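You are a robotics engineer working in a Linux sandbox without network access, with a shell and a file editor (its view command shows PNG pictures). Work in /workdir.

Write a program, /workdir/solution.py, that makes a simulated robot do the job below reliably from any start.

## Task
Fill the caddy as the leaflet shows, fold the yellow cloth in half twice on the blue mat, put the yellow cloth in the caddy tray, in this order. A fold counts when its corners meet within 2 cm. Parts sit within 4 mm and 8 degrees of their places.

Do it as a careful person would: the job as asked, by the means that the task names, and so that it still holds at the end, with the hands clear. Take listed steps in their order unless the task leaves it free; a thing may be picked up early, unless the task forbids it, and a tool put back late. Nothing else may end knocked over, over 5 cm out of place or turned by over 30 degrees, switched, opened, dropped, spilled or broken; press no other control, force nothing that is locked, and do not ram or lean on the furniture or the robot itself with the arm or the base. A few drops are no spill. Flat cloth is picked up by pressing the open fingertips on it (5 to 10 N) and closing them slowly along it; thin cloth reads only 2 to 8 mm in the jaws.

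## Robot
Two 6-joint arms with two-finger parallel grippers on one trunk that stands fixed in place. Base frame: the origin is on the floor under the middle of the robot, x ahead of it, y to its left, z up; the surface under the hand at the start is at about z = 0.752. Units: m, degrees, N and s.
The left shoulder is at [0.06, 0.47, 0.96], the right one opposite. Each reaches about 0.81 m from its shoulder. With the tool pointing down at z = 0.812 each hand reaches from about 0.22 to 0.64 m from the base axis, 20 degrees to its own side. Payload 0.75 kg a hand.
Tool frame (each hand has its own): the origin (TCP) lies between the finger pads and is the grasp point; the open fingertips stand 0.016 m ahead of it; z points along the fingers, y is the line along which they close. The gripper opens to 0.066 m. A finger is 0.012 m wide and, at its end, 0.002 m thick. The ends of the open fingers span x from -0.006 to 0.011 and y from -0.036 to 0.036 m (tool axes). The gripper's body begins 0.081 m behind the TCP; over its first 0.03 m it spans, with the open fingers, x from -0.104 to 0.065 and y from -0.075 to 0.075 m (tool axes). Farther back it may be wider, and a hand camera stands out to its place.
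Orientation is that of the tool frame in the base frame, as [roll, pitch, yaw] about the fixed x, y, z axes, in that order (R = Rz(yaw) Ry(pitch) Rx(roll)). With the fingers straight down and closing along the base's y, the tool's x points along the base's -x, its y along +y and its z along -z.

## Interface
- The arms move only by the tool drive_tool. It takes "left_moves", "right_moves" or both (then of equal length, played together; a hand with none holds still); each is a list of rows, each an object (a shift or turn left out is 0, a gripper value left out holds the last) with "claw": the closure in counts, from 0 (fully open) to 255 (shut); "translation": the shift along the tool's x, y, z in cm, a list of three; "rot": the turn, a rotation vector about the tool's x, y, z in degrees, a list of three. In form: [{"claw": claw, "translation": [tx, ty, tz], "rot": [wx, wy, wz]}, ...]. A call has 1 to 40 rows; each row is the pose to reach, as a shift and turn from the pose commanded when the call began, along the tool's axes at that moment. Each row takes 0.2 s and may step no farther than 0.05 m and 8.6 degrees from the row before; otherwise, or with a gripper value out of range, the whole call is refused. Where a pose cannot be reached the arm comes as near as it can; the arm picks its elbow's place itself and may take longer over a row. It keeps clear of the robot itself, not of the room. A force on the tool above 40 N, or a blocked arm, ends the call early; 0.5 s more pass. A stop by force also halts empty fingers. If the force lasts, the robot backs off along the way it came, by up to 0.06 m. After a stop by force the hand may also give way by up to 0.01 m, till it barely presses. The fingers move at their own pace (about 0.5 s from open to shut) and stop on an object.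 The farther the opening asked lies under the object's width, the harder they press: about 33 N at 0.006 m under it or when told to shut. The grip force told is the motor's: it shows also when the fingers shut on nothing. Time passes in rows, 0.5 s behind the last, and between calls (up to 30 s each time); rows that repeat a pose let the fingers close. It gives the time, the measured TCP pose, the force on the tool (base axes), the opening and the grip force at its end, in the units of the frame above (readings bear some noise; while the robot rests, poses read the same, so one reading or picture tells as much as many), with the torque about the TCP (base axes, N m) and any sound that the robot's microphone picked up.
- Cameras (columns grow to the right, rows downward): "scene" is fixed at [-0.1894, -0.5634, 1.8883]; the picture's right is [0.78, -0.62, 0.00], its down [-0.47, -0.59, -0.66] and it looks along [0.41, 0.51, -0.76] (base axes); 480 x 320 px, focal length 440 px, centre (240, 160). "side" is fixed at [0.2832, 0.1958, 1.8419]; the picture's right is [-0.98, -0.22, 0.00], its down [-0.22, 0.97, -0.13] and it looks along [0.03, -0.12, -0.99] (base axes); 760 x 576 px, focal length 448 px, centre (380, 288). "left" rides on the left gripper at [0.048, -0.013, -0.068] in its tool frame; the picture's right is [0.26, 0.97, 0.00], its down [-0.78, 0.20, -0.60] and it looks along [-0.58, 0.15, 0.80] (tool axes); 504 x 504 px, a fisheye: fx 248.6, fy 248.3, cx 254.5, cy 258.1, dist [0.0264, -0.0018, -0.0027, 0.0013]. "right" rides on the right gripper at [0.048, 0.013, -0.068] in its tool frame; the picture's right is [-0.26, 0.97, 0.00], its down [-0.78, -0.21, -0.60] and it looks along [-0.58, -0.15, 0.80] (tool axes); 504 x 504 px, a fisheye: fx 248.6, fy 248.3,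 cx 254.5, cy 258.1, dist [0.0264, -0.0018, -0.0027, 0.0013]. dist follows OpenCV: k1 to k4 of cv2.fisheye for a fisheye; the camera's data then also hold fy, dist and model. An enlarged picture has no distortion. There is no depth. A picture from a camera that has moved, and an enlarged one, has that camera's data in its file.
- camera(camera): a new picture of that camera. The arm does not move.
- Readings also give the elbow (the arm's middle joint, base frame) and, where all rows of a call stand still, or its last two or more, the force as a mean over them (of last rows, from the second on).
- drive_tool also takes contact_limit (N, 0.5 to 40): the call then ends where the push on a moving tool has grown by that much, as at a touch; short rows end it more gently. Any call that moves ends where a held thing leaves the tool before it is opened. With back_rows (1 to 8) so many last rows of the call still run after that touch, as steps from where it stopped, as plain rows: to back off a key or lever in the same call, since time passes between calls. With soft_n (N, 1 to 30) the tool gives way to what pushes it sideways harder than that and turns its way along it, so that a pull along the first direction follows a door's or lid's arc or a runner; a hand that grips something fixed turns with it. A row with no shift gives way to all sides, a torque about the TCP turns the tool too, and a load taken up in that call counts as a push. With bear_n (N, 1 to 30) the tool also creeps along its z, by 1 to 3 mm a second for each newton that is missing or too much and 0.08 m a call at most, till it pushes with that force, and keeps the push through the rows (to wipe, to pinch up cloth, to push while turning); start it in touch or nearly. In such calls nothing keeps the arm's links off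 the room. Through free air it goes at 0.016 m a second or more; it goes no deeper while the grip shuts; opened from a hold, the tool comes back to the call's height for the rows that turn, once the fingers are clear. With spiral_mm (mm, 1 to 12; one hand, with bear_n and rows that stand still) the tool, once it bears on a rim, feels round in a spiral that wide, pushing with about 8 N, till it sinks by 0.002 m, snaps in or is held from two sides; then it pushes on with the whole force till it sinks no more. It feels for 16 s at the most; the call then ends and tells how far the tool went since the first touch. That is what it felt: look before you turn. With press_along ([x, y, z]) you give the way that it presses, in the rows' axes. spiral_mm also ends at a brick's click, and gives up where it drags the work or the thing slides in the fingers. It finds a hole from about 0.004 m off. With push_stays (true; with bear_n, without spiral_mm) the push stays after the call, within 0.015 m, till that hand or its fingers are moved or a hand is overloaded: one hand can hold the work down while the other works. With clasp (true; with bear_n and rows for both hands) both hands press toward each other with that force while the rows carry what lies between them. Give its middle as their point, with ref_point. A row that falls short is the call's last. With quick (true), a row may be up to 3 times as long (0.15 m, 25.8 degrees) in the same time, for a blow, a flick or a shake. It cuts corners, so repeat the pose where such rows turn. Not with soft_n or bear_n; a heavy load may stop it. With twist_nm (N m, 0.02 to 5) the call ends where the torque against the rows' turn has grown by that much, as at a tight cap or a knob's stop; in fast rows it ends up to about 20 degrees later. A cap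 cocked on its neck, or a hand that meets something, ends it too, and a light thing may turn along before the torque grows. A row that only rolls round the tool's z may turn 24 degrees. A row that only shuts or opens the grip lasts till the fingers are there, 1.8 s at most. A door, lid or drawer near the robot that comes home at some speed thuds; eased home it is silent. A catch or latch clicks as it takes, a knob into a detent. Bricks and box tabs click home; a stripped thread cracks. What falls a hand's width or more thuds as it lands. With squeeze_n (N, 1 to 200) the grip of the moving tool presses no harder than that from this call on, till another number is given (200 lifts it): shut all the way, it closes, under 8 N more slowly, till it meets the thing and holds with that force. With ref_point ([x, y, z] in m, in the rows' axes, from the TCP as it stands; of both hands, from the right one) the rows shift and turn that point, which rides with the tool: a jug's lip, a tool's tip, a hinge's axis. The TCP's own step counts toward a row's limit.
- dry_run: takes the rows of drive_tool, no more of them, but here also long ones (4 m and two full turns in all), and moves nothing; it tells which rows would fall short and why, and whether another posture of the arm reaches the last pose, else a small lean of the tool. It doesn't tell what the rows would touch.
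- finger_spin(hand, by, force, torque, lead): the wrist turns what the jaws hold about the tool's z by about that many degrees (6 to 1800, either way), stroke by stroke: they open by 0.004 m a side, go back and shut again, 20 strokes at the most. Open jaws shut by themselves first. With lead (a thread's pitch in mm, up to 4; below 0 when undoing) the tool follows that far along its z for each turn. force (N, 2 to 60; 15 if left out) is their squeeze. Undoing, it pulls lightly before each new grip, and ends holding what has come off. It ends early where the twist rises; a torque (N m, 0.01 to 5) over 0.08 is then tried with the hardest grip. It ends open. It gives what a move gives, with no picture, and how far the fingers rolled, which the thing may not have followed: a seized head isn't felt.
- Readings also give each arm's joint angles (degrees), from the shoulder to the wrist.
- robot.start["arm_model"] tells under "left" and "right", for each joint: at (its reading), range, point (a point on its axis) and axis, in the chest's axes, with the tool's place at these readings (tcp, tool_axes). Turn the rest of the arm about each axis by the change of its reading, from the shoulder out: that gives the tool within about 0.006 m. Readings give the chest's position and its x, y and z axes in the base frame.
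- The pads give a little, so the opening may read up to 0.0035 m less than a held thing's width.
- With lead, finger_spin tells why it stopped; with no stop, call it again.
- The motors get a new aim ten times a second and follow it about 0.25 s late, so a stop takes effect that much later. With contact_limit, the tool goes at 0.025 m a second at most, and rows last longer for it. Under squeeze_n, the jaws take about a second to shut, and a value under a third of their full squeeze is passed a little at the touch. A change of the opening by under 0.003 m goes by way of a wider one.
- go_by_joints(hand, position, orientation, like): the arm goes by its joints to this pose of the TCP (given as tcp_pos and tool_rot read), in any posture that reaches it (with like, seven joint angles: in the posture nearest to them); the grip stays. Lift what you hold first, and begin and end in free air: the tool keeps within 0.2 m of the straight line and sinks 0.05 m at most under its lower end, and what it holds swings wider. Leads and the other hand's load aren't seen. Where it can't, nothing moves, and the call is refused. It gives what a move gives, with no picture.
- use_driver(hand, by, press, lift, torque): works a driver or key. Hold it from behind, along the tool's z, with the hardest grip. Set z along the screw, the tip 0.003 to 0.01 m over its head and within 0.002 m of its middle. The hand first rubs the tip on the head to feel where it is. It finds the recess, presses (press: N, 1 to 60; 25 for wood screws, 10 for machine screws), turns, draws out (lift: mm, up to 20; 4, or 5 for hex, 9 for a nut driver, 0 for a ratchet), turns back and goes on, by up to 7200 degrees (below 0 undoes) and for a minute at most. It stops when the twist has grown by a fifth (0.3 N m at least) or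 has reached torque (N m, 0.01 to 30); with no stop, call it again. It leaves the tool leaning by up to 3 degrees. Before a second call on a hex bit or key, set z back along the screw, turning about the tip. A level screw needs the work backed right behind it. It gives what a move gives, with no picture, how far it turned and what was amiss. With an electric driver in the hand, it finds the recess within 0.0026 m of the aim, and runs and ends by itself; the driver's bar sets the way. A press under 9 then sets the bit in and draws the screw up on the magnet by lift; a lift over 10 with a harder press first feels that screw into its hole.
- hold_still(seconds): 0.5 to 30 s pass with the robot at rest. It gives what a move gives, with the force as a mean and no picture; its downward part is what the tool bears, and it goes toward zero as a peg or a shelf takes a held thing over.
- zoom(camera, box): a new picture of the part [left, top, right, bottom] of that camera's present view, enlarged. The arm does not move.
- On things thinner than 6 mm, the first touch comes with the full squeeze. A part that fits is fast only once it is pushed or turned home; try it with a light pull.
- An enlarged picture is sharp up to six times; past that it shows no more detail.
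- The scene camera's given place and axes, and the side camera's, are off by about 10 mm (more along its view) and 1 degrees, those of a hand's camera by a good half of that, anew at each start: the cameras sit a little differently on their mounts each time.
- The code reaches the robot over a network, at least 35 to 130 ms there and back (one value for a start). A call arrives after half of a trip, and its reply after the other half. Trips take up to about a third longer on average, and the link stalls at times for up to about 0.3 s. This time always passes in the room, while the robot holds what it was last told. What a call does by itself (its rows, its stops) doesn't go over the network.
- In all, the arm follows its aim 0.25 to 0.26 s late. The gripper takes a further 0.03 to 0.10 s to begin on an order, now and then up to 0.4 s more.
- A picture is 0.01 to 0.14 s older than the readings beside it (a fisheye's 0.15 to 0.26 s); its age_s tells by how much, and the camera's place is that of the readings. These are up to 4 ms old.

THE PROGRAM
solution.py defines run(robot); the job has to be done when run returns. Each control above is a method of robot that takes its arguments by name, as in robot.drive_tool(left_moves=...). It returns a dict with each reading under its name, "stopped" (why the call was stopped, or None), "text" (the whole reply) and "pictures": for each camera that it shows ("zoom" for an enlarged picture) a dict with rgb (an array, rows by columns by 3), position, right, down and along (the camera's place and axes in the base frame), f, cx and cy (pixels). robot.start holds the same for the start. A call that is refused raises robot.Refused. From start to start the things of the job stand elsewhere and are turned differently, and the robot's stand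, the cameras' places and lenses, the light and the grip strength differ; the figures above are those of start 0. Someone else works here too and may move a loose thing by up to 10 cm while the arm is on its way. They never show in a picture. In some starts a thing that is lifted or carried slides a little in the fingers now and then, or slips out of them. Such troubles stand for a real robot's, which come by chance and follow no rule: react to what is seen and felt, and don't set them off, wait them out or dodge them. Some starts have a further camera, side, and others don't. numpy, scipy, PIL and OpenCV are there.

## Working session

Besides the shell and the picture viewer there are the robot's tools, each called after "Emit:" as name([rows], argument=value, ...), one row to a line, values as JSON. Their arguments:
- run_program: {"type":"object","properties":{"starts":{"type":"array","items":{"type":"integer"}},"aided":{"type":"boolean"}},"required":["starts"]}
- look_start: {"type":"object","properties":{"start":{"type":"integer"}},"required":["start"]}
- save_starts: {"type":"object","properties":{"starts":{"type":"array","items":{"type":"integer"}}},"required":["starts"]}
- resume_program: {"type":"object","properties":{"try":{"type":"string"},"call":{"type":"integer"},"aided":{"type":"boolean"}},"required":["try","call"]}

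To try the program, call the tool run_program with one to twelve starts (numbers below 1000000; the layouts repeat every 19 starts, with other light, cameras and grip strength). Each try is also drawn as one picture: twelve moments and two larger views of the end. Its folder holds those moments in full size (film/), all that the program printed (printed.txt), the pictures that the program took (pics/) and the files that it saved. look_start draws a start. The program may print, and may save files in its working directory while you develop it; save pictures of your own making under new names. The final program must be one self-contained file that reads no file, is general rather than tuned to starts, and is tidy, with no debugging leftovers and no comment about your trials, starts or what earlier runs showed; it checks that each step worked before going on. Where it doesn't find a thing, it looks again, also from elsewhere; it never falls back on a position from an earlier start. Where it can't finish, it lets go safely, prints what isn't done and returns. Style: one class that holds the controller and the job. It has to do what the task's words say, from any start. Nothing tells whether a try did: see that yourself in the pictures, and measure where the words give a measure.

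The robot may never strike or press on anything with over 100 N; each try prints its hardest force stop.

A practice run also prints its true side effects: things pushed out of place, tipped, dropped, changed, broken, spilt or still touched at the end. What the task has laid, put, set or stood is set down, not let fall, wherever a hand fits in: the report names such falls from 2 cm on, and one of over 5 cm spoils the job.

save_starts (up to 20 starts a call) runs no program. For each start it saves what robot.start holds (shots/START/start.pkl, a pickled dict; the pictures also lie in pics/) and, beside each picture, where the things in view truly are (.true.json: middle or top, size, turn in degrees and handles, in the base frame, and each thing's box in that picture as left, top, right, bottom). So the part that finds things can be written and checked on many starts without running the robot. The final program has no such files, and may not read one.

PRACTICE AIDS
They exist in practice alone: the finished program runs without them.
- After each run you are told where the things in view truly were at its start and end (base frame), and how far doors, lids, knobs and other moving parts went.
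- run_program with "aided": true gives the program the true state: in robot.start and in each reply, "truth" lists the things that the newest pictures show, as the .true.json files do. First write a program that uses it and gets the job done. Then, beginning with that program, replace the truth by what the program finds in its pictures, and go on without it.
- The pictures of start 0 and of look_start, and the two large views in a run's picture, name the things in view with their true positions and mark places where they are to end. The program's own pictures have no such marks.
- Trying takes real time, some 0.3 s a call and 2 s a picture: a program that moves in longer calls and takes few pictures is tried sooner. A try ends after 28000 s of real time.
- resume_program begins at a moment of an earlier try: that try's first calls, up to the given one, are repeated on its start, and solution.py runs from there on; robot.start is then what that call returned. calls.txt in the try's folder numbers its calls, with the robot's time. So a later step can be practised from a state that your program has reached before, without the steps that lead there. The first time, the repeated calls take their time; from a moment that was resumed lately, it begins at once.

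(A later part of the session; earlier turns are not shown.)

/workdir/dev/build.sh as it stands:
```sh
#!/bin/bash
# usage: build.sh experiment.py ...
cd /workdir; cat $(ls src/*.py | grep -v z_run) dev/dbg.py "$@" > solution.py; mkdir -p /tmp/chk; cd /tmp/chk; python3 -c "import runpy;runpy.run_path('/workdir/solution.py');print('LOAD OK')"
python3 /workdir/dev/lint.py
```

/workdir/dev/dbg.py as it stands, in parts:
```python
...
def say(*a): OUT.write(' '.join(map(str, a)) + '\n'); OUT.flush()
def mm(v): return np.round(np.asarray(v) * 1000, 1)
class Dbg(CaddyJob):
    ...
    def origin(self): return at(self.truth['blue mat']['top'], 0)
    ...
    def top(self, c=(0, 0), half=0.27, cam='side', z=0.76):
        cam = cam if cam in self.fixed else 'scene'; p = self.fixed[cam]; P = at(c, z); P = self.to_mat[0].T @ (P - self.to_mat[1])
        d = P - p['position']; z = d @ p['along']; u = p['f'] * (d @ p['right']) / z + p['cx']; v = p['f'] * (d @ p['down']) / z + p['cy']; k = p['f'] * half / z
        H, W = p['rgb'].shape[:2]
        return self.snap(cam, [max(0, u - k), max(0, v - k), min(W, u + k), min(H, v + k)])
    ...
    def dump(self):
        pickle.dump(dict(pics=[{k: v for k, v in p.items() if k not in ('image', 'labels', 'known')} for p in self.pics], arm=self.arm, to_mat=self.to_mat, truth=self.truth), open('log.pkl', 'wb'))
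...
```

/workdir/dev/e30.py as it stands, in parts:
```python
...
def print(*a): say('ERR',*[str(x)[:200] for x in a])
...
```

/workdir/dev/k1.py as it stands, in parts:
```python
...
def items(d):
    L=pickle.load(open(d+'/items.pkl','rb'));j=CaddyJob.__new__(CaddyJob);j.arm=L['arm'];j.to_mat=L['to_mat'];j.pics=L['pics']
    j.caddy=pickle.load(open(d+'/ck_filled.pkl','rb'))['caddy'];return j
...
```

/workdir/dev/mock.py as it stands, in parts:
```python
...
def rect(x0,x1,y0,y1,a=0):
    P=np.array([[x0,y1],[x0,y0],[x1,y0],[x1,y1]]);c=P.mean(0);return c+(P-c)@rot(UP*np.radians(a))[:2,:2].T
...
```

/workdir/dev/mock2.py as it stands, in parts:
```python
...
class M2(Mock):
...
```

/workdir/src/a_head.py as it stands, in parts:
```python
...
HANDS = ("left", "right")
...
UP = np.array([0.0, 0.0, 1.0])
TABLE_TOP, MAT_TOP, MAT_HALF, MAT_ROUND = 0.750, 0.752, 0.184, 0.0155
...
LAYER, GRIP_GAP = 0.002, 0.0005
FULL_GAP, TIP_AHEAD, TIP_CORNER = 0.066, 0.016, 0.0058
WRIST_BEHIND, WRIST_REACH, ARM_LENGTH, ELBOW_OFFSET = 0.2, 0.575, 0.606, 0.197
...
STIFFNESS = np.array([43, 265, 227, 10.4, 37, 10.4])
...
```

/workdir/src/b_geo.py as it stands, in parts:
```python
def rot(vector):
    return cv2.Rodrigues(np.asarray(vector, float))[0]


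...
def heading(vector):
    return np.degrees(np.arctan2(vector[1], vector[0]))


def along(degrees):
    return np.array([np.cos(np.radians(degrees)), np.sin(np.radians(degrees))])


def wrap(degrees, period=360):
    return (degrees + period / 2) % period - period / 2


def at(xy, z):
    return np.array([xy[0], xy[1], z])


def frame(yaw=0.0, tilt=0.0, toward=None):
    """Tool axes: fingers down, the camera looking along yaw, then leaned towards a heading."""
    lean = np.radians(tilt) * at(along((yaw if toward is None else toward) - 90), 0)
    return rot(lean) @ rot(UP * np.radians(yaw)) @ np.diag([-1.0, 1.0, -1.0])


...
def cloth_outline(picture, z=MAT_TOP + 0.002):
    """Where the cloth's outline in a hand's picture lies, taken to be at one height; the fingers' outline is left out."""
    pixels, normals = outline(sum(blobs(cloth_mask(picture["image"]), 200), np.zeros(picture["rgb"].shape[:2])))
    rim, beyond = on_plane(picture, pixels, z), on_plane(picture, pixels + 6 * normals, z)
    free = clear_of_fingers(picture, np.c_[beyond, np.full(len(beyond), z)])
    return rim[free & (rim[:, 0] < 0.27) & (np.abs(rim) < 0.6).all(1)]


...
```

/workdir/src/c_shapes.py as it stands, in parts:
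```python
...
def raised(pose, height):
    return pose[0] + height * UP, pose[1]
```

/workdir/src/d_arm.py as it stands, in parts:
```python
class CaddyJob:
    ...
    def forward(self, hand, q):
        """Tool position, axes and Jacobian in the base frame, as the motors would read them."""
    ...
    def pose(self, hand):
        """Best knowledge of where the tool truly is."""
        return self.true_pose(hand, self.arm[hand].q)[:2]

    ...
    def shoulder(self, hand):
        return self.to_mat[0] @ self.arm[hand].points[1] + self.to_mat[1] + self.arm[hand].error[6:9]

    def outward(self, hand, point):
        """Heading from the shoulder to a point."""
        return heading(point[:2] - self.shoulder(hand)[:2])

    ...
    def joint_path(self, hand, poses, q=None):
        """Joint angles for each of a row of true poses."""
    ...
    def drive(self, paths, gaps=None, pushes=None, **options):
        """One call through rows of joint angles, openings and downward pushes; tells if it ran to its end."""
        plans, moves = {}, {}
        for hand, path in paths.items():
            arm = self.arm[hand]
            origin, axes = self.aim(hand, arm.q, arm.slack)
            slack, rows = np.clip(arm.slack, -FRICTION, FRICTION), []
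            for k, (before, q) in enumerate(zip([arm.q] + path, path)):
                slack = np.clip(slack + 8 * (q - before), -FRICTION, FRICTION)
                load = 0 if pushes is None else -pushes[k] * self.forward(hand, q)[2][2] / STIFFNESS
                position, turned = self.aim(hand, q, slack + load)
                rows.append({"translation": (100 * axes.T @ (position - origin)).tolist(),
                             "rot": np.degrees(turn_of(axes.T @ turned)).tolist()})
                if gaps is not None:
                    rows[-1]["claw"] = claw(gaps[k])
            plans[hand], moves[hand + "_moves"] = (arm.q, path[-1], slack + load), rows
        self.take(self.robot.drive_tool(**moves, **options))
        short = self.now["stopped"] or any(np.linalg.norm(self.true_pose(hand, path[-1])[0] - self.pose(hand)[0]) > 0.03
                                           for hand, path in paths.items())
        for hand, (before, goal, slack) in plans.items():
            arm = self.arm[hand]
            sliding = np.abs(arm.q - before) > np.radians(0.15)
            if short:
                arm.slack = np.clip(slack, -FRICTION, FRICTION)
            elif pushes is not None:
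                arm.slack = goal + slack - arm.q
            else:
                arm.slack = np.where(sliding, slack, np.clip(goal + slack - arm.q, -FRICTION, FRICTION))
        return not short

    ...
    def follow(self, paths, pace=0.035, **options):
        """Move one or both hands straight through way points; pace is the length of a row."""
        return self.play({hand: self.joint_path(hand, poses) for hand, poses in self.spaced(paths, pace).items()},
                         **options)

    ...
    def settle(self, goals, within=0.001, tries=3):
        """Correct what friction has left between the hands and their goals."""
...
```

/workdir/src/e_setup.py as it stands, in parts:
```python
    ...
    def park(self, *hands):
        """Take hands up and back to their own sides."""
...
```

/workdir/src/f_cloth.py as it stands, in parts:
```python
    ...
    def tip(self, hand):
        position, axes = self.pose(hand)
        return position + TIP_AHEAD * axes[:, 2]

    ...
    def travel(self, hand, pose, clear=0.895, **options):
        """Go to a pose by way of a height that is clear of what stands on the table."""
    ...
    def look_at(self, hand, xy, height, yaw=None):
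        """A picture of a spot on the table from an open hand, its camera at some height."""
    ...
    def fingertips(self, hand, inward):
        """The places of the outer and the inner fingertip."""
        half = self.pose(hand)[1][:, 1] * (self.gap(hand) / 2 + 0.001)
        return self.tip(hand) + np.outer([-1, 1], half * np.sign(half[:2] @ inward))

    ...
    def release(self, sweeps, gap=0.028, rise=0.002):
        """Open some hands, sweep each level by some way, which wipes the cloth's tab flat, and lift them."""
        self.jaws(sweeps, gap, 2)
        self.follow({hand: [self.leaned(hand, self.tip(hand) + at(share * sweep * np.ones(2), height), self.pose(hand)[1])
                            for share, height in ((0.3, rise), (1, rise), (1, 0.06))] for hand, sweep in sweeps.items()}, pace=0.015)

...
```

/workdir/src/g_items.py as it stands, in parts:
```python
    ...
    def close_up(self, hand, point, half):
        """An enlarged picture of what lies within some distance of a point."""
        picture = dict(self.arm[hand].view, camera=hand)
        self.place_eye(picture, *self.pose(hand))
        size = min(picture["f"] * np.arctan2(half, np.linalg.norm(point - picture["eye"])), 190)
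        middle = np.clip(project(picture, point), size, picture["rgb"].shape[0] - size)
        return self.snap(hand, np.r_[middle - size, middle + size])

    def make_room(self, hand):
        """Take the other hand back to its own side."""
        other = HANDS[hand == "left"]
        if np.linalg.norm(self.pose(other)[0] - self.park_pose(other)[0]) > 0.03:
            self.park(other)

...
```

```bash
cd /workdir && python3 - <<'E'
s=open('src/d_arm.py').read()
s=s.replace('''                load = 0 if pushes is None else -pushes[k] * self.forward(hand, q)[2][2] / STIFFNESS
''','''                push = 0 if pushes is None else pushes[k]
                load = (push if np.ndim(push) else -push * UP) @ self.forward(hand, q)[2][:3] / STIFFNESS
''');open('src/d_arm.py','w').write(s)
E
cat > dev/t1.py <<'E'

def corners(j,tag,ref=None):
    j.top((-0.05,0.0),0.25);j.pics.pop();C=np.array(j.truth['yellow cloth']['own_corners'])-j.origin()
    say('   ',tag,(mm(C) if ref is None else mm(C-ref)).round().astype(int).tolist());return C
def tips(j,hand,rim,inward):
    F=j.fingertips(hand,inward);return '(%.0f z%.1f|%.0f z%.1f)'%tuple(np.c_[mm((F[:,:2]-rim)@inward),mm(F[:,2]-MAT_TOP)].ravel())
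def shot(j,hand): j.close_up(hand,j.tip(hand),0.05);return 'p%d'%(len(j.pics)-1)
def trial(j,hand,spot,inward,yaw,inside,step,lead=0,ff=0,force=7,margin=0.008,cap=13,stages=(3,5,7),rise=0,undo=True,lift=0.025,n=9):
    say('TRIAL',hand,'in',inside,'step',step,'lead',lead,'ff',ff,'F',force,'cap',cap,'rise',rise)
    inward=along(inward);j.make_room(hand);spot=np.array(spot,float);p=j.look_at(hand,spot,0.2,yaw)
    side=np.array([-inward[1],inward[0]]);R=(cloth_outline(p)-spot)@np.array([side,-inward]).T
    rim=spot-inward*R[(np.abs(R)<[0.008,0.04]).all(1),1].max(initial=-0.01);C0=corners(j,'before')
    gaps=np.maximum((inside+margin)*np.r_[np.linspace(1,0,n),0,0],GRIP_GAP);pin=at(rim+inward*inside,MAT_TOP)
    rolls=np.minimum(np.arctan2(step,gaps),np.radians(cap));yaw=yaw+wrap(heading(inward)+90-yaw,180);toward=yaw+180*(abs(wrap(yaw-j.outward(hand,pin)))>90)
    for tilt in range(30):
        poses=[]
        for gap,roll in zip(gaps,rolls):
            axes=rot(roll*at(along(heading(inward)-90),0))@frame(yaw,tilt,toward);poses.append((pin+gap/2*at(-inward*np.cos(roll),np.sin(roll))-TIP_AHEAD*axes[:,2],axes))
        if all(np.linalg.norm(q[0]+at(lead*inward,0)-WRIST_BEHIND*q[1][:,2]-j.shoulder(hand))<WRIST_REACH+0.01 for q in poses): break
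    above=raised(poses[0],0.025);j.travel(hand,above,gap=gaps[0],rest=1);j.settle({hand:above},0.002)
    j.drive({hand:j.joint_path(hand,[raised(poses[0],h) for h in(0.018,0.011,0.007,0.004,0.001,0.001)])},None,[0,0,0,0,force/2,force])
    out=['tilt %d'%tilt,tips(j,hand,rim,inward)]
    rows=[(q[0]+at(lead*inward,0.001),q[1]) for q in poses];F=[at(ff*inward,-force-0.3*(k%2)) for k in range(len(rows))];a=0
    for b in list(stages)+[len(rows)]:
        j.drive({hand:j.joint_path(hand,rows[a:b])},gaps[a:b],F[a:b]);a=b;out+=[tips(j,hand,rim,inward),shot(j,hand)]
    low=j.pose(hand);j.follow({hand:[raised(low,lift)]},pace=0.008,gap=GRIP_GAP,rest=1)
    say('   ',*out,'GAP',mm(j.gap(hand)),j.now[hand+'_gripper_force'],shot(j,hand));corners(j,'lifted',C0)
    if undo:
        j.follow({hand:[raised(low,0.005)]},pace=0.008,rest=1);j.release({hand:-(inside+0.004)*inward},0.024,0.003);corners(j,'after',C0)
E
cat > dev/e31.py <<'E'
CK='/workdir/runs/031_start2/ck_fold1.pkl'
def experiment(j):
    j.park(*HANDS)
    trial(j,'right',(-0.085,-0.135),90,0,0.036,0.0054,lead=0.018)
    trial(j,'left',(-0.075,0.15),-90,0,0.036,0.003,lead=0.012)
    trial(j,'right',(-0.15,-0.04),0,90,0.036,0.0054,ff=4)
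    trial(j,'left',(-0.145,0.07),0,-90,0.036,0.012,lead=0.015,force=4,cap=25)
E
cat > dev/smoke2.py <<'E'
"""offline run of a resume experiment on the mock: smoke2.py t1.py e31.py"""
import sys,os
from mock2 import *
import mock2
start=pickle.load(open('/workdir/shots/0/start.pkl','rb'));ns=dict(vars(mock2))
class M3(M2):
    def drive(s,*a,**k):
        r=super().drive(*a,**k);s.now['time_s']=s.t;return r
    def snap(s,camera,box=None):
        return super().snap(camera,box) if camera in HANDS else dict(start['pictures'][camera],camera=camera)
M3.learn_pose=lambda s,p:p.update(edge_fit=1.0);ns['CaddyJob']=M3
src=''.join(open('/workdir/dev/'+f).read() for f in ['dbg.py']+sys.argv[1:]);j0=M3(np.zeros(2))
os.makedirs('/tmp/chk/x_start114',exist_ok=True);os.chdir('/tmp/chk/x_start114');exec(src,ns)
j=ns['Dbg'].__new__(ns['Dbg']);j.__dict__.update(j0.__dict__);j.robot=M2.robot;j.skew=0;j.cloth_at=np.array([-0.07,0.0])
j.fixed={k:v for k,v in start['pictures'].items() if k not in HANDS};j.now.update(time_s=0,text='',**{h+k:0 for h in HANDS for k in('_gripper_force','_force')})
j.poly=rect(-0.148,0.0,-0.137,0.15);j.truth={'blue mat':{'top':[0,0,0]},'yellow cloth':{'own_corners':np.zeros((4,3)),'lies_open':0,'top_z':0}}
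ns['experiment'](j);j.dump();print(open('out.txt').read()[-900:],j.t,j.worst)
E
dev/build.sh dev/t1.py dev/e31.py && python3 dev/smoke2.py t1.py e31.py | cut -c1-250; python3 -c "
import pickle;d=pickle.load(open('runs/031_start2/ck_fold1.pkl','rb'));print(list(d),vars(d['arm']['left']).keys(),d.get('caddy'),len(d['placed']))"
```

```text
LOAD OK
attr? fold_way 1615
attr? iron 1625
attr? attempts 1647
attr? bite 1603
attr? hover 1007
attr? fold_sweep 1583
attr? profile 1623
attr? stow_z 1637
attr? stow_z 1639
attr? stow_z 1639
attr? fold_way 1622
name? glob 1707
1) p8 (36 z0.8|49 z3.7) p9 (46 z0.6|50 z1.5) p10 GAP 2.0 0 p11
    lifted [[0, 0, 0], [0, 0, 0], [0, 0, 0], [0, 0, 0]]
    after [[0, 0, 0], [0, 0, 0], [0, 0, 0], [0, 0, 0]]
TRIAL right in 0.036 step 0.0054 lead 0 ff 4 F 7 cap 13 rise 0
    before [[0, 0, 0], [0, 0, 0], [0, 0, 0], [0, 0, 0]]
    tilt 0 (-9 z0.9|37 z6.5) (2 z0.8|37 z6.5) p13 (14 z0.8|37 z6.2) p14 (24 z0.8|37 z3.7) p15 (34 z0.6|38 z1.5) p16 GAP 2.0 0 p17
    lifted [[0, 0, 0], [0, 0, 0], [0, 0, 0], [0, 0, 0]]
    after [[0, 0, 0], [0, 0, 0], [0, 0, 0], [0, 0, 0]]
TRIAL left in 0.036 step 0.012 lead 0.015 ff 0 F 4 cap 25 rise 0
    before [[0, 0, 0], [0, 0, 0], [0, 0, 0], [0, 0, 0]]
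    tilt 0 (-7 z0.7|37 z12.8) (19 z0.7|52 z12.6) p19 (30 z0.6|52 z10.7) p20 (40 z0.6|52 z6.1) p21 (49 z0.3|53 z2.0) p22 GAP 2.0 0 p23
    lifted [[0, 0, 0], [0, 0, 0], [0, 0, 0], [0, 0, 0]]
    after [[0, 0, 0], [0, 0, 0], [0, 0, 0], [0, 0, 0]]
 78.6 {'step': (0.015, 'trial.make_room.park'), 'turn': (2.16, 'trial.look_at.travel'), 'J6': (33.252, 'trial'), 'J7': (128.386, 'trial.look_at.travel'), 'room': (0.028, 'trial'), 'hands': (0.415, 'trial.look_at.travel'), 'apart': (0.236, 'trial.look
['to_mat', 'arm', 'seen', 'placed', 'caddy', 'heap', 'grasp', 'truth', 'fixed', 'caddy_score', 'at_release'] dict_keys(['zero', 'axes', 'points', 'tcp', 'frame', 'limits', 'q', 'slack', 'error', 'doubt', 'gain', 'eye_read', 'eye', 'eye_axes', 'view']) (array([-0.03726049, -0.30813878,  0.75      ]), array([[ 0.99997934,  0.00642737,  0.        ],
       [-0.00642737,  0.99997934,  0.        ],
       [ 0.        ,  0.        ,  1.        ]])) 5
```

```bash
cd /workdir && ls && wc -l src/*.py && cat dev/t1.py dev/e31.py
```

```text
__pycache__
dev
old
pics
runs
shots
solution.py
src
start0
v
   38 src/a_head.py
  188 src/b_geo.py
  301 src/c_shapes.py
  315 src/d_arm.py
   57 src/e_setup.py
  154 src/f_cloth.py
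  329 src/g_items.py
  146 src/h_spread.py
  136 src/i_fold.py
 1664 total

def corners(j,tag,ref=None):
    j.top((-0.05,0.0),0.25);j.pics.pop();C=np.array(j.truth['yellow cloth']['own_corners'])-j.origin()
    say('   ',tag,(mm(C) if ref is None else mm(C-ref)).round().astype(int).tolist());return C
def tips(j,hand,rim,inward):
    F=j.fingertips(hand,inward);return '(%.0f z%.1f|%.0f z%.1f)'%tuple(np.c_[mm((F[:,:2]-rim)@inward),mm(F[:,2]-MAT_TOP)].ravel())
def shot(j,hand): j.close_up(hand,j.tip(hand),0.05);return 'p%d'%(len(j.pics)-1)
def trial(j,hand,spot,inward,yaw,inside,step,lead=0,ff=0,force=7,margin=0.008,cap=13,stages=(3,5,7),rise=0,undo=True,lift=0.025,n=9):
    say('TRIAL',hand,'in',inside,'step',step,'lead',lead,'ff',ff,'F',force,'cap',cap,'rise',rise)
    inward=along(inward);j.make_room(hand);spot=np.array(spot,float);p=j.look_at(hand,spot,0.2,yaw)
    side=np.array([-inward[1],inward[0]]);R=(cloth_outline(p)-spot)@np.array([side,-inward]).T
    rim=spot-inward*R[(np.abs(R)<[0.008,0.04]).all(1),1].max(initial=-0.01);C0=corners(j,'before')
    gaps=np.maximum((inside+margin)*np.r_[np.linspace(1,0,n),0,0],GRIP_GAP);pin=at(rim+inward*inside,MAT_TOP)
    rolls=np.minimum(np.arctan2(step,gaps),np.radians(cap));yaw=yaw+wrap(heading(inward)+90-yaw,180);toward=yaw+180*(abs(wrap(yaw-j.outward(hand,pin)))>90)
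    for tilt in range(30):
        poses=[]
        for gap,roll in zip(gaps,rolls):
            axes=rot(roll*at(along(heading(inward)-90),0))@frame(yaw,tilt,toward);poses.append((pin+gap/2*at(-inward*np.cos(roll),np.sin(roll))-TIP_AHEAD*axes[:,2],axes))
        if all(np.linalg.norm(q[0]+at(lead*inward,0)-WRIST_BEHIND*q[1][:,2]-j.shoulder(hand))<WRIST_REACH+0.01 for q in poses): break
    above=raised(poses[0],0.025);j.travel(hand,above,gap=gaps[0],rest=1);j.settle({hand:above},0.002)
    j.drive({hand:j.joint_path(hand,[raised(poses[0],h) for h in(0.018,0.011,0.007,0.004,0.001,0.001)])},None,[0,0,0,0,force/2,force])
    out=['tilt %d'%tilt,tips(j,hand,rim,inward)]
    rows=[(q[0]+at(lead*inward,0.001),q[1]) for q in poses];F=[at(ff*inward,-force-0.3*(k%2)) for k in range(len(rows))];a=0
    for b in list(stages)+[len(rows)]:
        j.drive({hand:j.joint_path(hand,rows[a:b])},gaps[a:b],F[a:b]);a=b;out+=[tips(j,hand,rim,inward),shot(j,hand)]
    low=j.pose(hand);j.follow({hand:[raised(low,lift)]},pace=0.008,gap=GRIP_GAP,rest=1)
    say('   ',*out,'GAP',mm(j.gap(hand)),j.now[hand+'_gripper_force'],shot(j,hand));corners(j,'lifted',C0)
    if undo:
        j.follow({hand:[raised(low,0.005)]},pace=0.008,rest=1);j.release({hand:-(inside+0.004)*inward},0.024,0.003);corners(j,'after',C0)
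CK='/workdir/runs/031_start2/ck_fold1.pkl'
def experiment(j):
    j.park(*HANDS)
    trial(j,'right',(-0.085,-0.135),90,0,0.036,0.0054,lead=0.018)
    trial(j,'left',(-0.075,0.15),-90,0,0.036,0.003,lead=0.012)
    trial(j,'right',(-0.15,-0.04),0,90,0.036,0.0054,ff=4)
    trial(j,'left',(-0.145,0.07),0,-90,0.036,0.012,lead=0.015,force=4,cap=25)
```

```bash
cd /workdir && cat src/f_cloth.py src/i_fold.py
```

```text
    # Handling cloth

    def tip(self, hand):
        position, axes = self.pose(hand)
        return position + TIP_AHEAD * axes[:, 2]

    def yaw(self, hand):
        return wrap(heading(self.pose(hand)[1][:, 1]) - 90)

    def leaned(self, hand, point, axes):
        """The tool pose with the fingertips at a point, leaning from some axes no more than the reach needs."""
        for tilt in np.radians(range(85)):
            tilted = rot(tilt * at(along(self.outward(hand, point) - 90), 0)) @ axes
            if np.linalg.norm(point - (WRIST_BEHIND + TIP_AHEAD) * tilted[:, 2] - self.shoulder(hand)) < WRIST_REACH + 0.008:
                return point - TIP_AHEAD * tilted[:, 2], tilted
        raise RuntimeError(f"the {hand} hand cannot reach {np.round(point, 3)}")

    def tip_pose(self, hand, point, yaw):
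        return self.leaned(hand, point, frame(yaw))

    def within_reach(self, hand, pose):
        """A pose, drawn level towards the shoulder as far as the arm's length demands."""
        wrist = pose[0] - WRIST_BEHIND * pose[1][:, 2] - self.shoulder(hand)
        excess = np.linalg.norm(wrist[:2]) - np.sqrt(0.592 ** 2 - wrist[2] ** 2)
        return pose[0] - at(unit(wrist[:2]) * max(excess, 0), 0), pose[1]

    def follow_apart(self, paths, **options):
        """Follow way points unless they would bring the hands together."""
        poses = self.spaced(paths, 0.02)
        count = len(next(iter(poses.values())))
        least = min(hands_apart(*map(self.pose, HANDS)) - 0.002, 0.003)
        if any(hands_apart(*both) < least for both in zip(*[poses.get(hand, [self.pose(hand)] * count) for hand in HANDS])):
            raise RuntimeError("the hands would meet")
        return self.follow(paths, **options)

    def travel(self, hand, pose, clear=0.895, **options):
        """Go to a pose by way of a height that is clear of what stands on the table."""
        position, axes = self.pose(hand)
        way = [self.within_reach(hand, (at(p, clear), r)) for p, r in ((position, axes), pose) if p[2] < clear - 0.005]
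        if np.linalg.norm((position - pose[0])[:2]) < 0.04:
            way = []
        if not self.follow_apart({hand: way + [pose]}, **options):
            raise RuntimeError(f"the {hand} hand was held up")

    def look_at(self, hand, xy, height, yaw=None):
        """A picture of a spot on the table from an open hand, its camera at some height."""
        yaw = self.outward(hand, xy) if yaw is None else yaw
        for tilt in range(0, 60, 2):
            axes = frame(yaw, tilt, self.outward(hand, xy))
            sight = axes @ SIGHT
            position = at(xy, MAT_TOP) - sight * height / -sight[2] - axes @ self.arm[hand].eye
            if np.linalg.norm(position - WRIST_BEHIND * axes[:, 2] - self.shoulder(hand)) < WRIST_REACH:
                break
        self.travel(hand, (position, axes), rest=2, gap=FULL_GAP)
        return self.look(hand)

    def holds(self, hand):
        return GRIP_GAP + 0.0006 < self.gap(hand) < 0.012

    def scoop_poses(self, hand, pin, inward, yaw, gaps, step):
        """Tool poses at several openings with one fingertip over a point and the other a step lower, on the ground before it."""
        rolls = np.minimum(np.arctan2(step, gaps), np.radians(3) if step < 0.003 else max(step / 0.016, 0.2))
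        points, yaw = self.obstacles(None), yaw + wrap(heading(inward) + 90 - yaw, 180)
        toward = yaw + 180 * (abs(wrap(yaw - self.outward(hand, pin))) > 90)
        for tilt in range(25):
            poses = []
            for gap, roll in zip(gaps, rolls):
                axes = rot(roll * at(along(heading(inward) - 90), 0)) @ frame(yaw, tilt, toward)
                poses.append((pin + gap / 2 * at(-inward * np.cos(roll), np.sin(roll)) - TIP_AHEAD * axes[:, 2], axes))
            if all(np.linalg.norm(pose[0] - WRIST_BEHIND * pose[1][:, 2] - self.shoulder(hand)) < WRIST_REACH + 0.007
                   and hand_distance(points, pose, gap) > 0.001 for pose, gap in zip(poses, gaps)):
                return poses
        return None

    def fingertips(self, hand, inward):
        """The places of the outer and the inner fingertip."""
        half = self.pose(hand)[1][:, 1] * (self.gap(hand) / 2 + 0.001)
        return self.tip(hand) + np.outer([-1, 1], half * np.sign(half[:2] @ inward))

    def feel_stack(self, hand, pose, inward, force):
        """Rock the open hand from the fingertip on the ground to the one on the cloth; gives the cloth's height."""
        heights = []
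        for finger, rolls, lifts in ((0, [4] * 7, (0.018, 0.011, 0.006, 0.002, 0, 0, 0)), (1, (2, 0, -2, -4, -4), [0] * 5)):
            way = [(pose[0] + lift * UP, rot(np.radians(roll) * at(along(heading(inward) - 90), 0)) @ pose[1])
                   for roll, lift in zip(rolls, lifts)]
            self.drive({hand: self.joint_path(hand, way)}, pushes=[force * (lift < 0.001) for lift in lifts])
            heights.append(self.fingertips(hand, inward)[finger, 2])
        self.felt = heights
        return heights[1] - heights[0]

    def scoop(self, hand, rim, inward, yaw, inside=0.024, layers=1, force=7):
        """Pin the cloth with one fingertip and slide the other against its rim; tells if it is held."""
        gaps = np.maximum((inside + 0.01) * np.r_[np.linspace(1, 0, 9), 0, 0], GRIP_GAP)
        for slant in (0, 15, -15, 30, -30, 40, -40):
            way = along(heading(inward) + slant)
            pin = at(rim + (inward + way) / 2 * inside, ground(rim, self.caddy))
            poses = self.scoop_poses(hand, pin, way, yaw, gaps, LAYER * layers)
            if poses:
                break
        else:
            return False
        above = raised(poses[0], 0.025)
        self.travel(hand, above, gap=gaps[0], rest=1)
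        self.settle({hand: above}, 0.002)
        lifts = (0.018, 0.011, 0.007, 0.004, 0.001, 0.001)
        if layers > 1:
            step = np.clip(self.feel_stack(hand, poses[0], way, force) - self.hover, 0.003, 0.012)
            poses, lifts = self.scoop_poses(hand, pin, way, yaw, gaps, step) or poses, (0.001, 0.001)
        pushes = np.r_[0, 0, 0, 0, force / 2, force + 0.3 * (np.arange(12) % 2)] if layers == 1 else force + 0.3 * (np.arange(13) % 2)
        self.drive({hand: self.joint_path(hand, [raised(poses[0], lift) for lift in lifts] + [raised(pose, 0.001) for pose in poses])},
                   np.r_[np.full(len(lifts), gaps[0]), gaps], pushes)
        self.slip = (pin - self.tip(hand))[:2] @ way
        self.follow({hand: [raised(self.pose(hand), 0.015)]}, pace=0.008, gap=GRIP_GAP, rest=1)
        return self.holds(hand)

    def carry(self, ways, **options):
        """Take the fingertips that hold the cloth through way points, each a position and a yaw."""
        self.carry_poses({hand: [self.tip_pose(hand, np.asarray(point, float), yaw) for point, yaw in way]
                          for hand, way in ways.items()}, **options)

    def carry_poses(self, paths, **options):
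        if not self.follow_apart(paths, **options) or not all(self.holds(hand) for hand in paths):
            raise RuntimeError("the cloth slipped or caught")

    def release(self, sweeps, gap=0.028, rise=0.002):
        """Open some hands, sweep each level by some way, which wipes the cloth's tab flat, and lift them."""
        self.jaws(sweeps, gap, 2)
        self.follow({hand: [self.leaned(hand, self.tip(hand) + at(share * sweep * np.ones(2), height), self.pose(hand)[1])
                            for share, height in ((0.3, rise), (1, rise), (1, 0.06))] for hand, sweep in sweeps.items()}, pace=0.015)

    def pat(self, hand, corner, inward, layers):
        """Stroke a corner of the folded cloth down with the fingertips and press it flat."""
        yaw = self.outward(hand, corner)
        yaw, top = yaw + wrap(heading(inward) + 90 - yaw, 180), ground(corner, self.caddy) + 0.002 * layers
        way = [self.tip_pose(hand, at(corner + inside * inward, top + height), yaw) for inside, height in (
            (0.034, 0.03), (0.034, 0.016), (0.028, 0.009), (0.02, 0.005), (0.013, 0.003), (0.011, 0), (0.011, 0), (0.011, 0))]
        self.travel(hand, way[0], gap=0.01, rest=1)
        self.drive({hand: self.joint_path(hand, way[1:])}, pushes=[0, 0, 0, 0, 2, 4, 4])
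        self.follow({hand: [raised(self.pose(hand), 0.04)]}, pace=0.015)

    def put_cloth_down(self):
        """Let go of the cloth, laying it on the mat if it is in the air, and take the hands back."""
        for hand in sorted(HANDS, key=self.holds):
            point = self.tip(hand)
            if self.holds(hand) and not self.holds(HANDS[hand == "left"]) and (point[2] > 0.8 or point[1] < -MAT_HALF):
                high, self.cloth_at = max(point[2], 0.95), np.array([-0.06, 0.03 * SIDE[hand]])
                with suppress(RuntimeError):
                    self.follow({hand: [self.tip_pose(hand, spot, self.yaw(hand)) for spot in (
                        at(point, high), at(self.cloth_at - [0.04, 0], high), at(self.cloth_at, 0.785))]})
            with suppress(RuntimeError):
                if self.gap(hand) < 0.012:
                    self.release({hand: 0})
            self.park(hand)

    # Folding the cloth

    def near_ends(self, picture, rim, attempt):
        """The places of two tips on the cloth's near side, one for each hand, after bringing them within reach; or None."""
        ends = [rim[np.argmax(rim @ along(way))] for way in (150, -150)]
        if self.poor_rounds < 2 and self.reach("right", ends[1]) > 0.62 and self.reach("left", ends[1]) < 0.6:
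            self.draw_out(ends[1], along(-125), self.near_right())
            picture, rim = self.find_cloth()
            ends = [rim[np.argmax(rim @ along(way))] for way in (150, -150)]
        if self.poor_rounds < 2 and ends[0][1] - ends[1][1] > 0.12 and max(map(self.reach, HANDS, ends)) < 0.62:
            return ends
        self.poor_rounds = 0
        return self.spread(picture, rim, attempt)

    def take_ends(self, ends):
        """Take one tip of the cloth into each hand, the left one making room for the right; gives the tips as they lay."""
        left = self.take_tip("left", ends[0], along(140), -135)
        apart = self.tip("left")[:2] - ends[1]
        if left and np.linalg.norm(apart) < 0.235:
            self.carry({"left": [(at(ends[1] + 0.245 * unit(apart), 0.81), -140)]}, pace=0.02, rest=1)
        right = left and self.take_tip("right", ends[1], along(-140), 135)
        if not right:
            raise RuntimeError("a corner of the cloth could not be taken")
        return left, right

    def fold_once(self, ends):
        """Draw the cloth out flat by two tips and, if all four corners are flat, fold it; tells if it came to that."""
        self.poor_rounds += 1
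        held = self.take_ends(ends)
        span = self.stretch(FOLD_Y, CORNER_SPAN)
        self.trail(FOLD_Y, span, 0.28, 0.1)
        self.carry(self.pair(FOLD_Y, span, (0.055, 0.857, 100), (0.01, 0.862, 110)), pace=0.02, rest=2)
        tips = [tip_near(self.look(hand), np.array([-0.14, FOLD_Y + SIDE[hand] * CLOTH_SIDE / 2]), along(135 * SIDE[hand]), 0.2)
                for hand in HANDS]
        self.trailing = held, tips
        astray = max(flaw(tips), *(abs(tip.xy[0] + 0.145) / 0.035 for tip in tips))
        if astray < 1.8:
            self.poor_rounds, self.good_rounds = 0, self.good_rounds + 1
        if max(flaw(held), astray) > min(0.8 + 0.15 * self.good_rounds, 2):
            self.lay_down(FOLD_Y, span)
            return False
        self.lay_on(held, tips)
        return True

    def lay_on(self, held, tips):
        """Lay the two held corners on the two that lie on the mat."""
        turn = heading(tips[0].xy - tips[1].xy) - 90
        inward = {hand: along(turn - 45 * SIDE[hand]) for hand in HANDS}
        goals = {hand: (at(tip.xy + corner.tab * inward[hand], MAT_TOP + 0.008), turn - 135 * SIDE[hand])
                 for hand, corner, tip in zip(HANDS, held, tips)}
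        self.carry({hand: [(goal + at(back * along(turn), height), yaw + SIDE[hand] * short) for back, height, short in (
            (0.07, 0.06, 10), (0.025, 0.022, 0), (0, 0, 0))] for hand, (goal, yaw) in goals.items()}, pace=0.018, rest=1)
        self.settle({hand: self.tip_pose(hand, *goal) for hand, goal in goals.items()}, 0.0015)
        self.release({hand: -self.fold_sweep * way for hand, way in inward.items()}, 0.022, -0.002)
        self.cloth_at = (tips[0].xy + tips[1].xy) / 2 + CLOTH_SIDE / 4 * along(turn)

    def folded(self, picture, rim, folds):
        """The cloth's four corners if it lies as a neat rectangle of the size that some folds give, else None."""
        corners = four_corners(rim)
        sides = np.linalg.norm(corners - np.roll(corners, -1, 0), axis=1)
        self.measured = sides, misshape(rim, corners)
        if np.abs(sides - CLOTH_SIDE / np.tile([folds, 2], 2)).max() < 0.03 and misshape(rim, corners) < 0.025:
            return corners
        return None

    def side_ends(self, hand, ends):
        """A close picture of the hand's own side of the folded cloth, and that side's near and far end."""
        yaw, picture = heading(ends[1] - ends[0]), self.look_at(hand, ends.mean(0), 0.2, 0)
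        return picture, np.array([tip_near(picture, xy, along(yaw + SIDE[hand] * turn), 0.06).xy for xy, turn in zip(ends, (135, 45))])

    def take_side(self, ends, layers, way):
        """Scoop up all layers on the right side of the folded cloth, some way from its near end; gives the side's heading and the tab."""
        self.make_room("right")
        for inside in (self.bite[layers], 0.036):
            picture, ends = self.side_ends("right", ends)
            yaw = heading(ends[1] - ends[0])
            spot, out = ends[0] + way * along(yaw), along(yaw - 90)
            rim = (cloth_outline(picture) - spot) @ np.array([along(yaw), out]).T
            spot = spot + out * rim[(np.abs(rim) < [0.008, 0.03]).all(1), 1].max(initial=-0.01)
            if self.scoop("right", spot, -out, yaw, inside, layers):
                return yaw, inside - 0.011 - max(self.slip - 0.003, 0)
        raise RuntimeError("the folded cloth could not be taken")

    def fold_again(self, corners):
        """Draw the strip by its right end till the left one is within reach, and lay the one end on the other."""
        first, tab = self.take_side(corners[1:3], 2, self.fold_way)
        start, yaw = self.tip("right"), self.yaw("right")
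        pull = np.array([0, max(self.shoulder("right")[1] + 0.52, -0.012) - corners[0, 1]])
        self.carry({"right": [(start + at(0.15 * pull, 0.04), yaw), (start + at(pull + [0, 0.046], 0.085), yaw)]}, pace=0.02, rest=1)
        ends = self.side_ends("left", corners[[0, 3]] + pull)[1]
        self.park("left")
        last = heading(ends[1] - ends[0])
        end, onward = at(ends[0] + (self.fold_way - 0.003) * along(last) + tab * along(last - 90), MAT_TOP + 0.012), along(last + 90)
        self.carry({"right": [(end + at(ahead * onward, height), yaw + last - first) for ahead, height in self.profile]}, pace=0.02, rest=1)
        self.settle({"right": self.tip_pose("right", end, yaw + last - first)}, 0.002, 2)
        self.release({"right": (tab + 0.014) * onward}, 0.024, self.iron)
        self.cloth_at = ends.mean(0) - CLOTH_SIDE / 4 * onward

    def tray(self):
        """The middle of the tray's floor and the caddy's heading."""
        origin, axes = self.caddy
        return origin[:2] + axes[:2, :2] @ TRAY_MIDDLE, heading(axes[:, 0])

    def stow(self, corners):
        """Take the folded cloth by its closed side and draw it over the tray's rim onto its floor."""
        first, tab = self.take_side(corners[1:3], 4, CLOTH_SIDE / 4)
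        start, axes, (middle, last) = self.tip("right"), self.pose("right")[1], self.tray()
        way = [(at(start[:2] + 0.005 * along(first - 90), self.stow_z - 0.015), axes)]
        way += [(at(middle + ahead * along(last - 90), z), rot(UP * np.radians(last - first)) @ axes) for ahead, z in (
            (-0.125, self.stow_z), (-0.06, self.stow_z), (0, 0.795), (0.07 - tab, 0.78), (0.08 - tab, 0.768))]
        self.carry_poses({"right": [self.leaned("right", *step) for step in way]}, pace=0.015, rest=1)
        self.release({"right": (tab + 0.008) * along(last - 90)}, 0.024, 0.007)
        self.cloth_at = middle

    def fold_and_stow(self):
        """Work on the cloth step by step, each chosen by a new look at it, until it lies folded twice in the tray."""
        folds = self.poor_rounds = self.good_rounds = 0
        for attempt in range(self.attempts):
            try:
                picture, rim = self.find_cloth(0.3 if folds else 0.38)
                corners = self.folded(picture, rim, folds) if folds else None
                if corners is None:
                    folds, ends = 0, self.near_ends(picture, rim, attempt)
                    folds = int(bool(ends) and self.fold_once(ends))
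                elif folds == 1:
                    self.fold_again(corners)
                    folds = 2
                elif np.linalg.norm(corners.mean(0) - self.tray()[0]) > 0.03:
                    self.stow(corners)
                else:
                    return
            except (RuntimeError, self.robot.Refused) as trouble:
                print(trouble)
                self.put_cloth_down()
        raise RuntimeError("the cloth does not lie folded twice in the tray")
```

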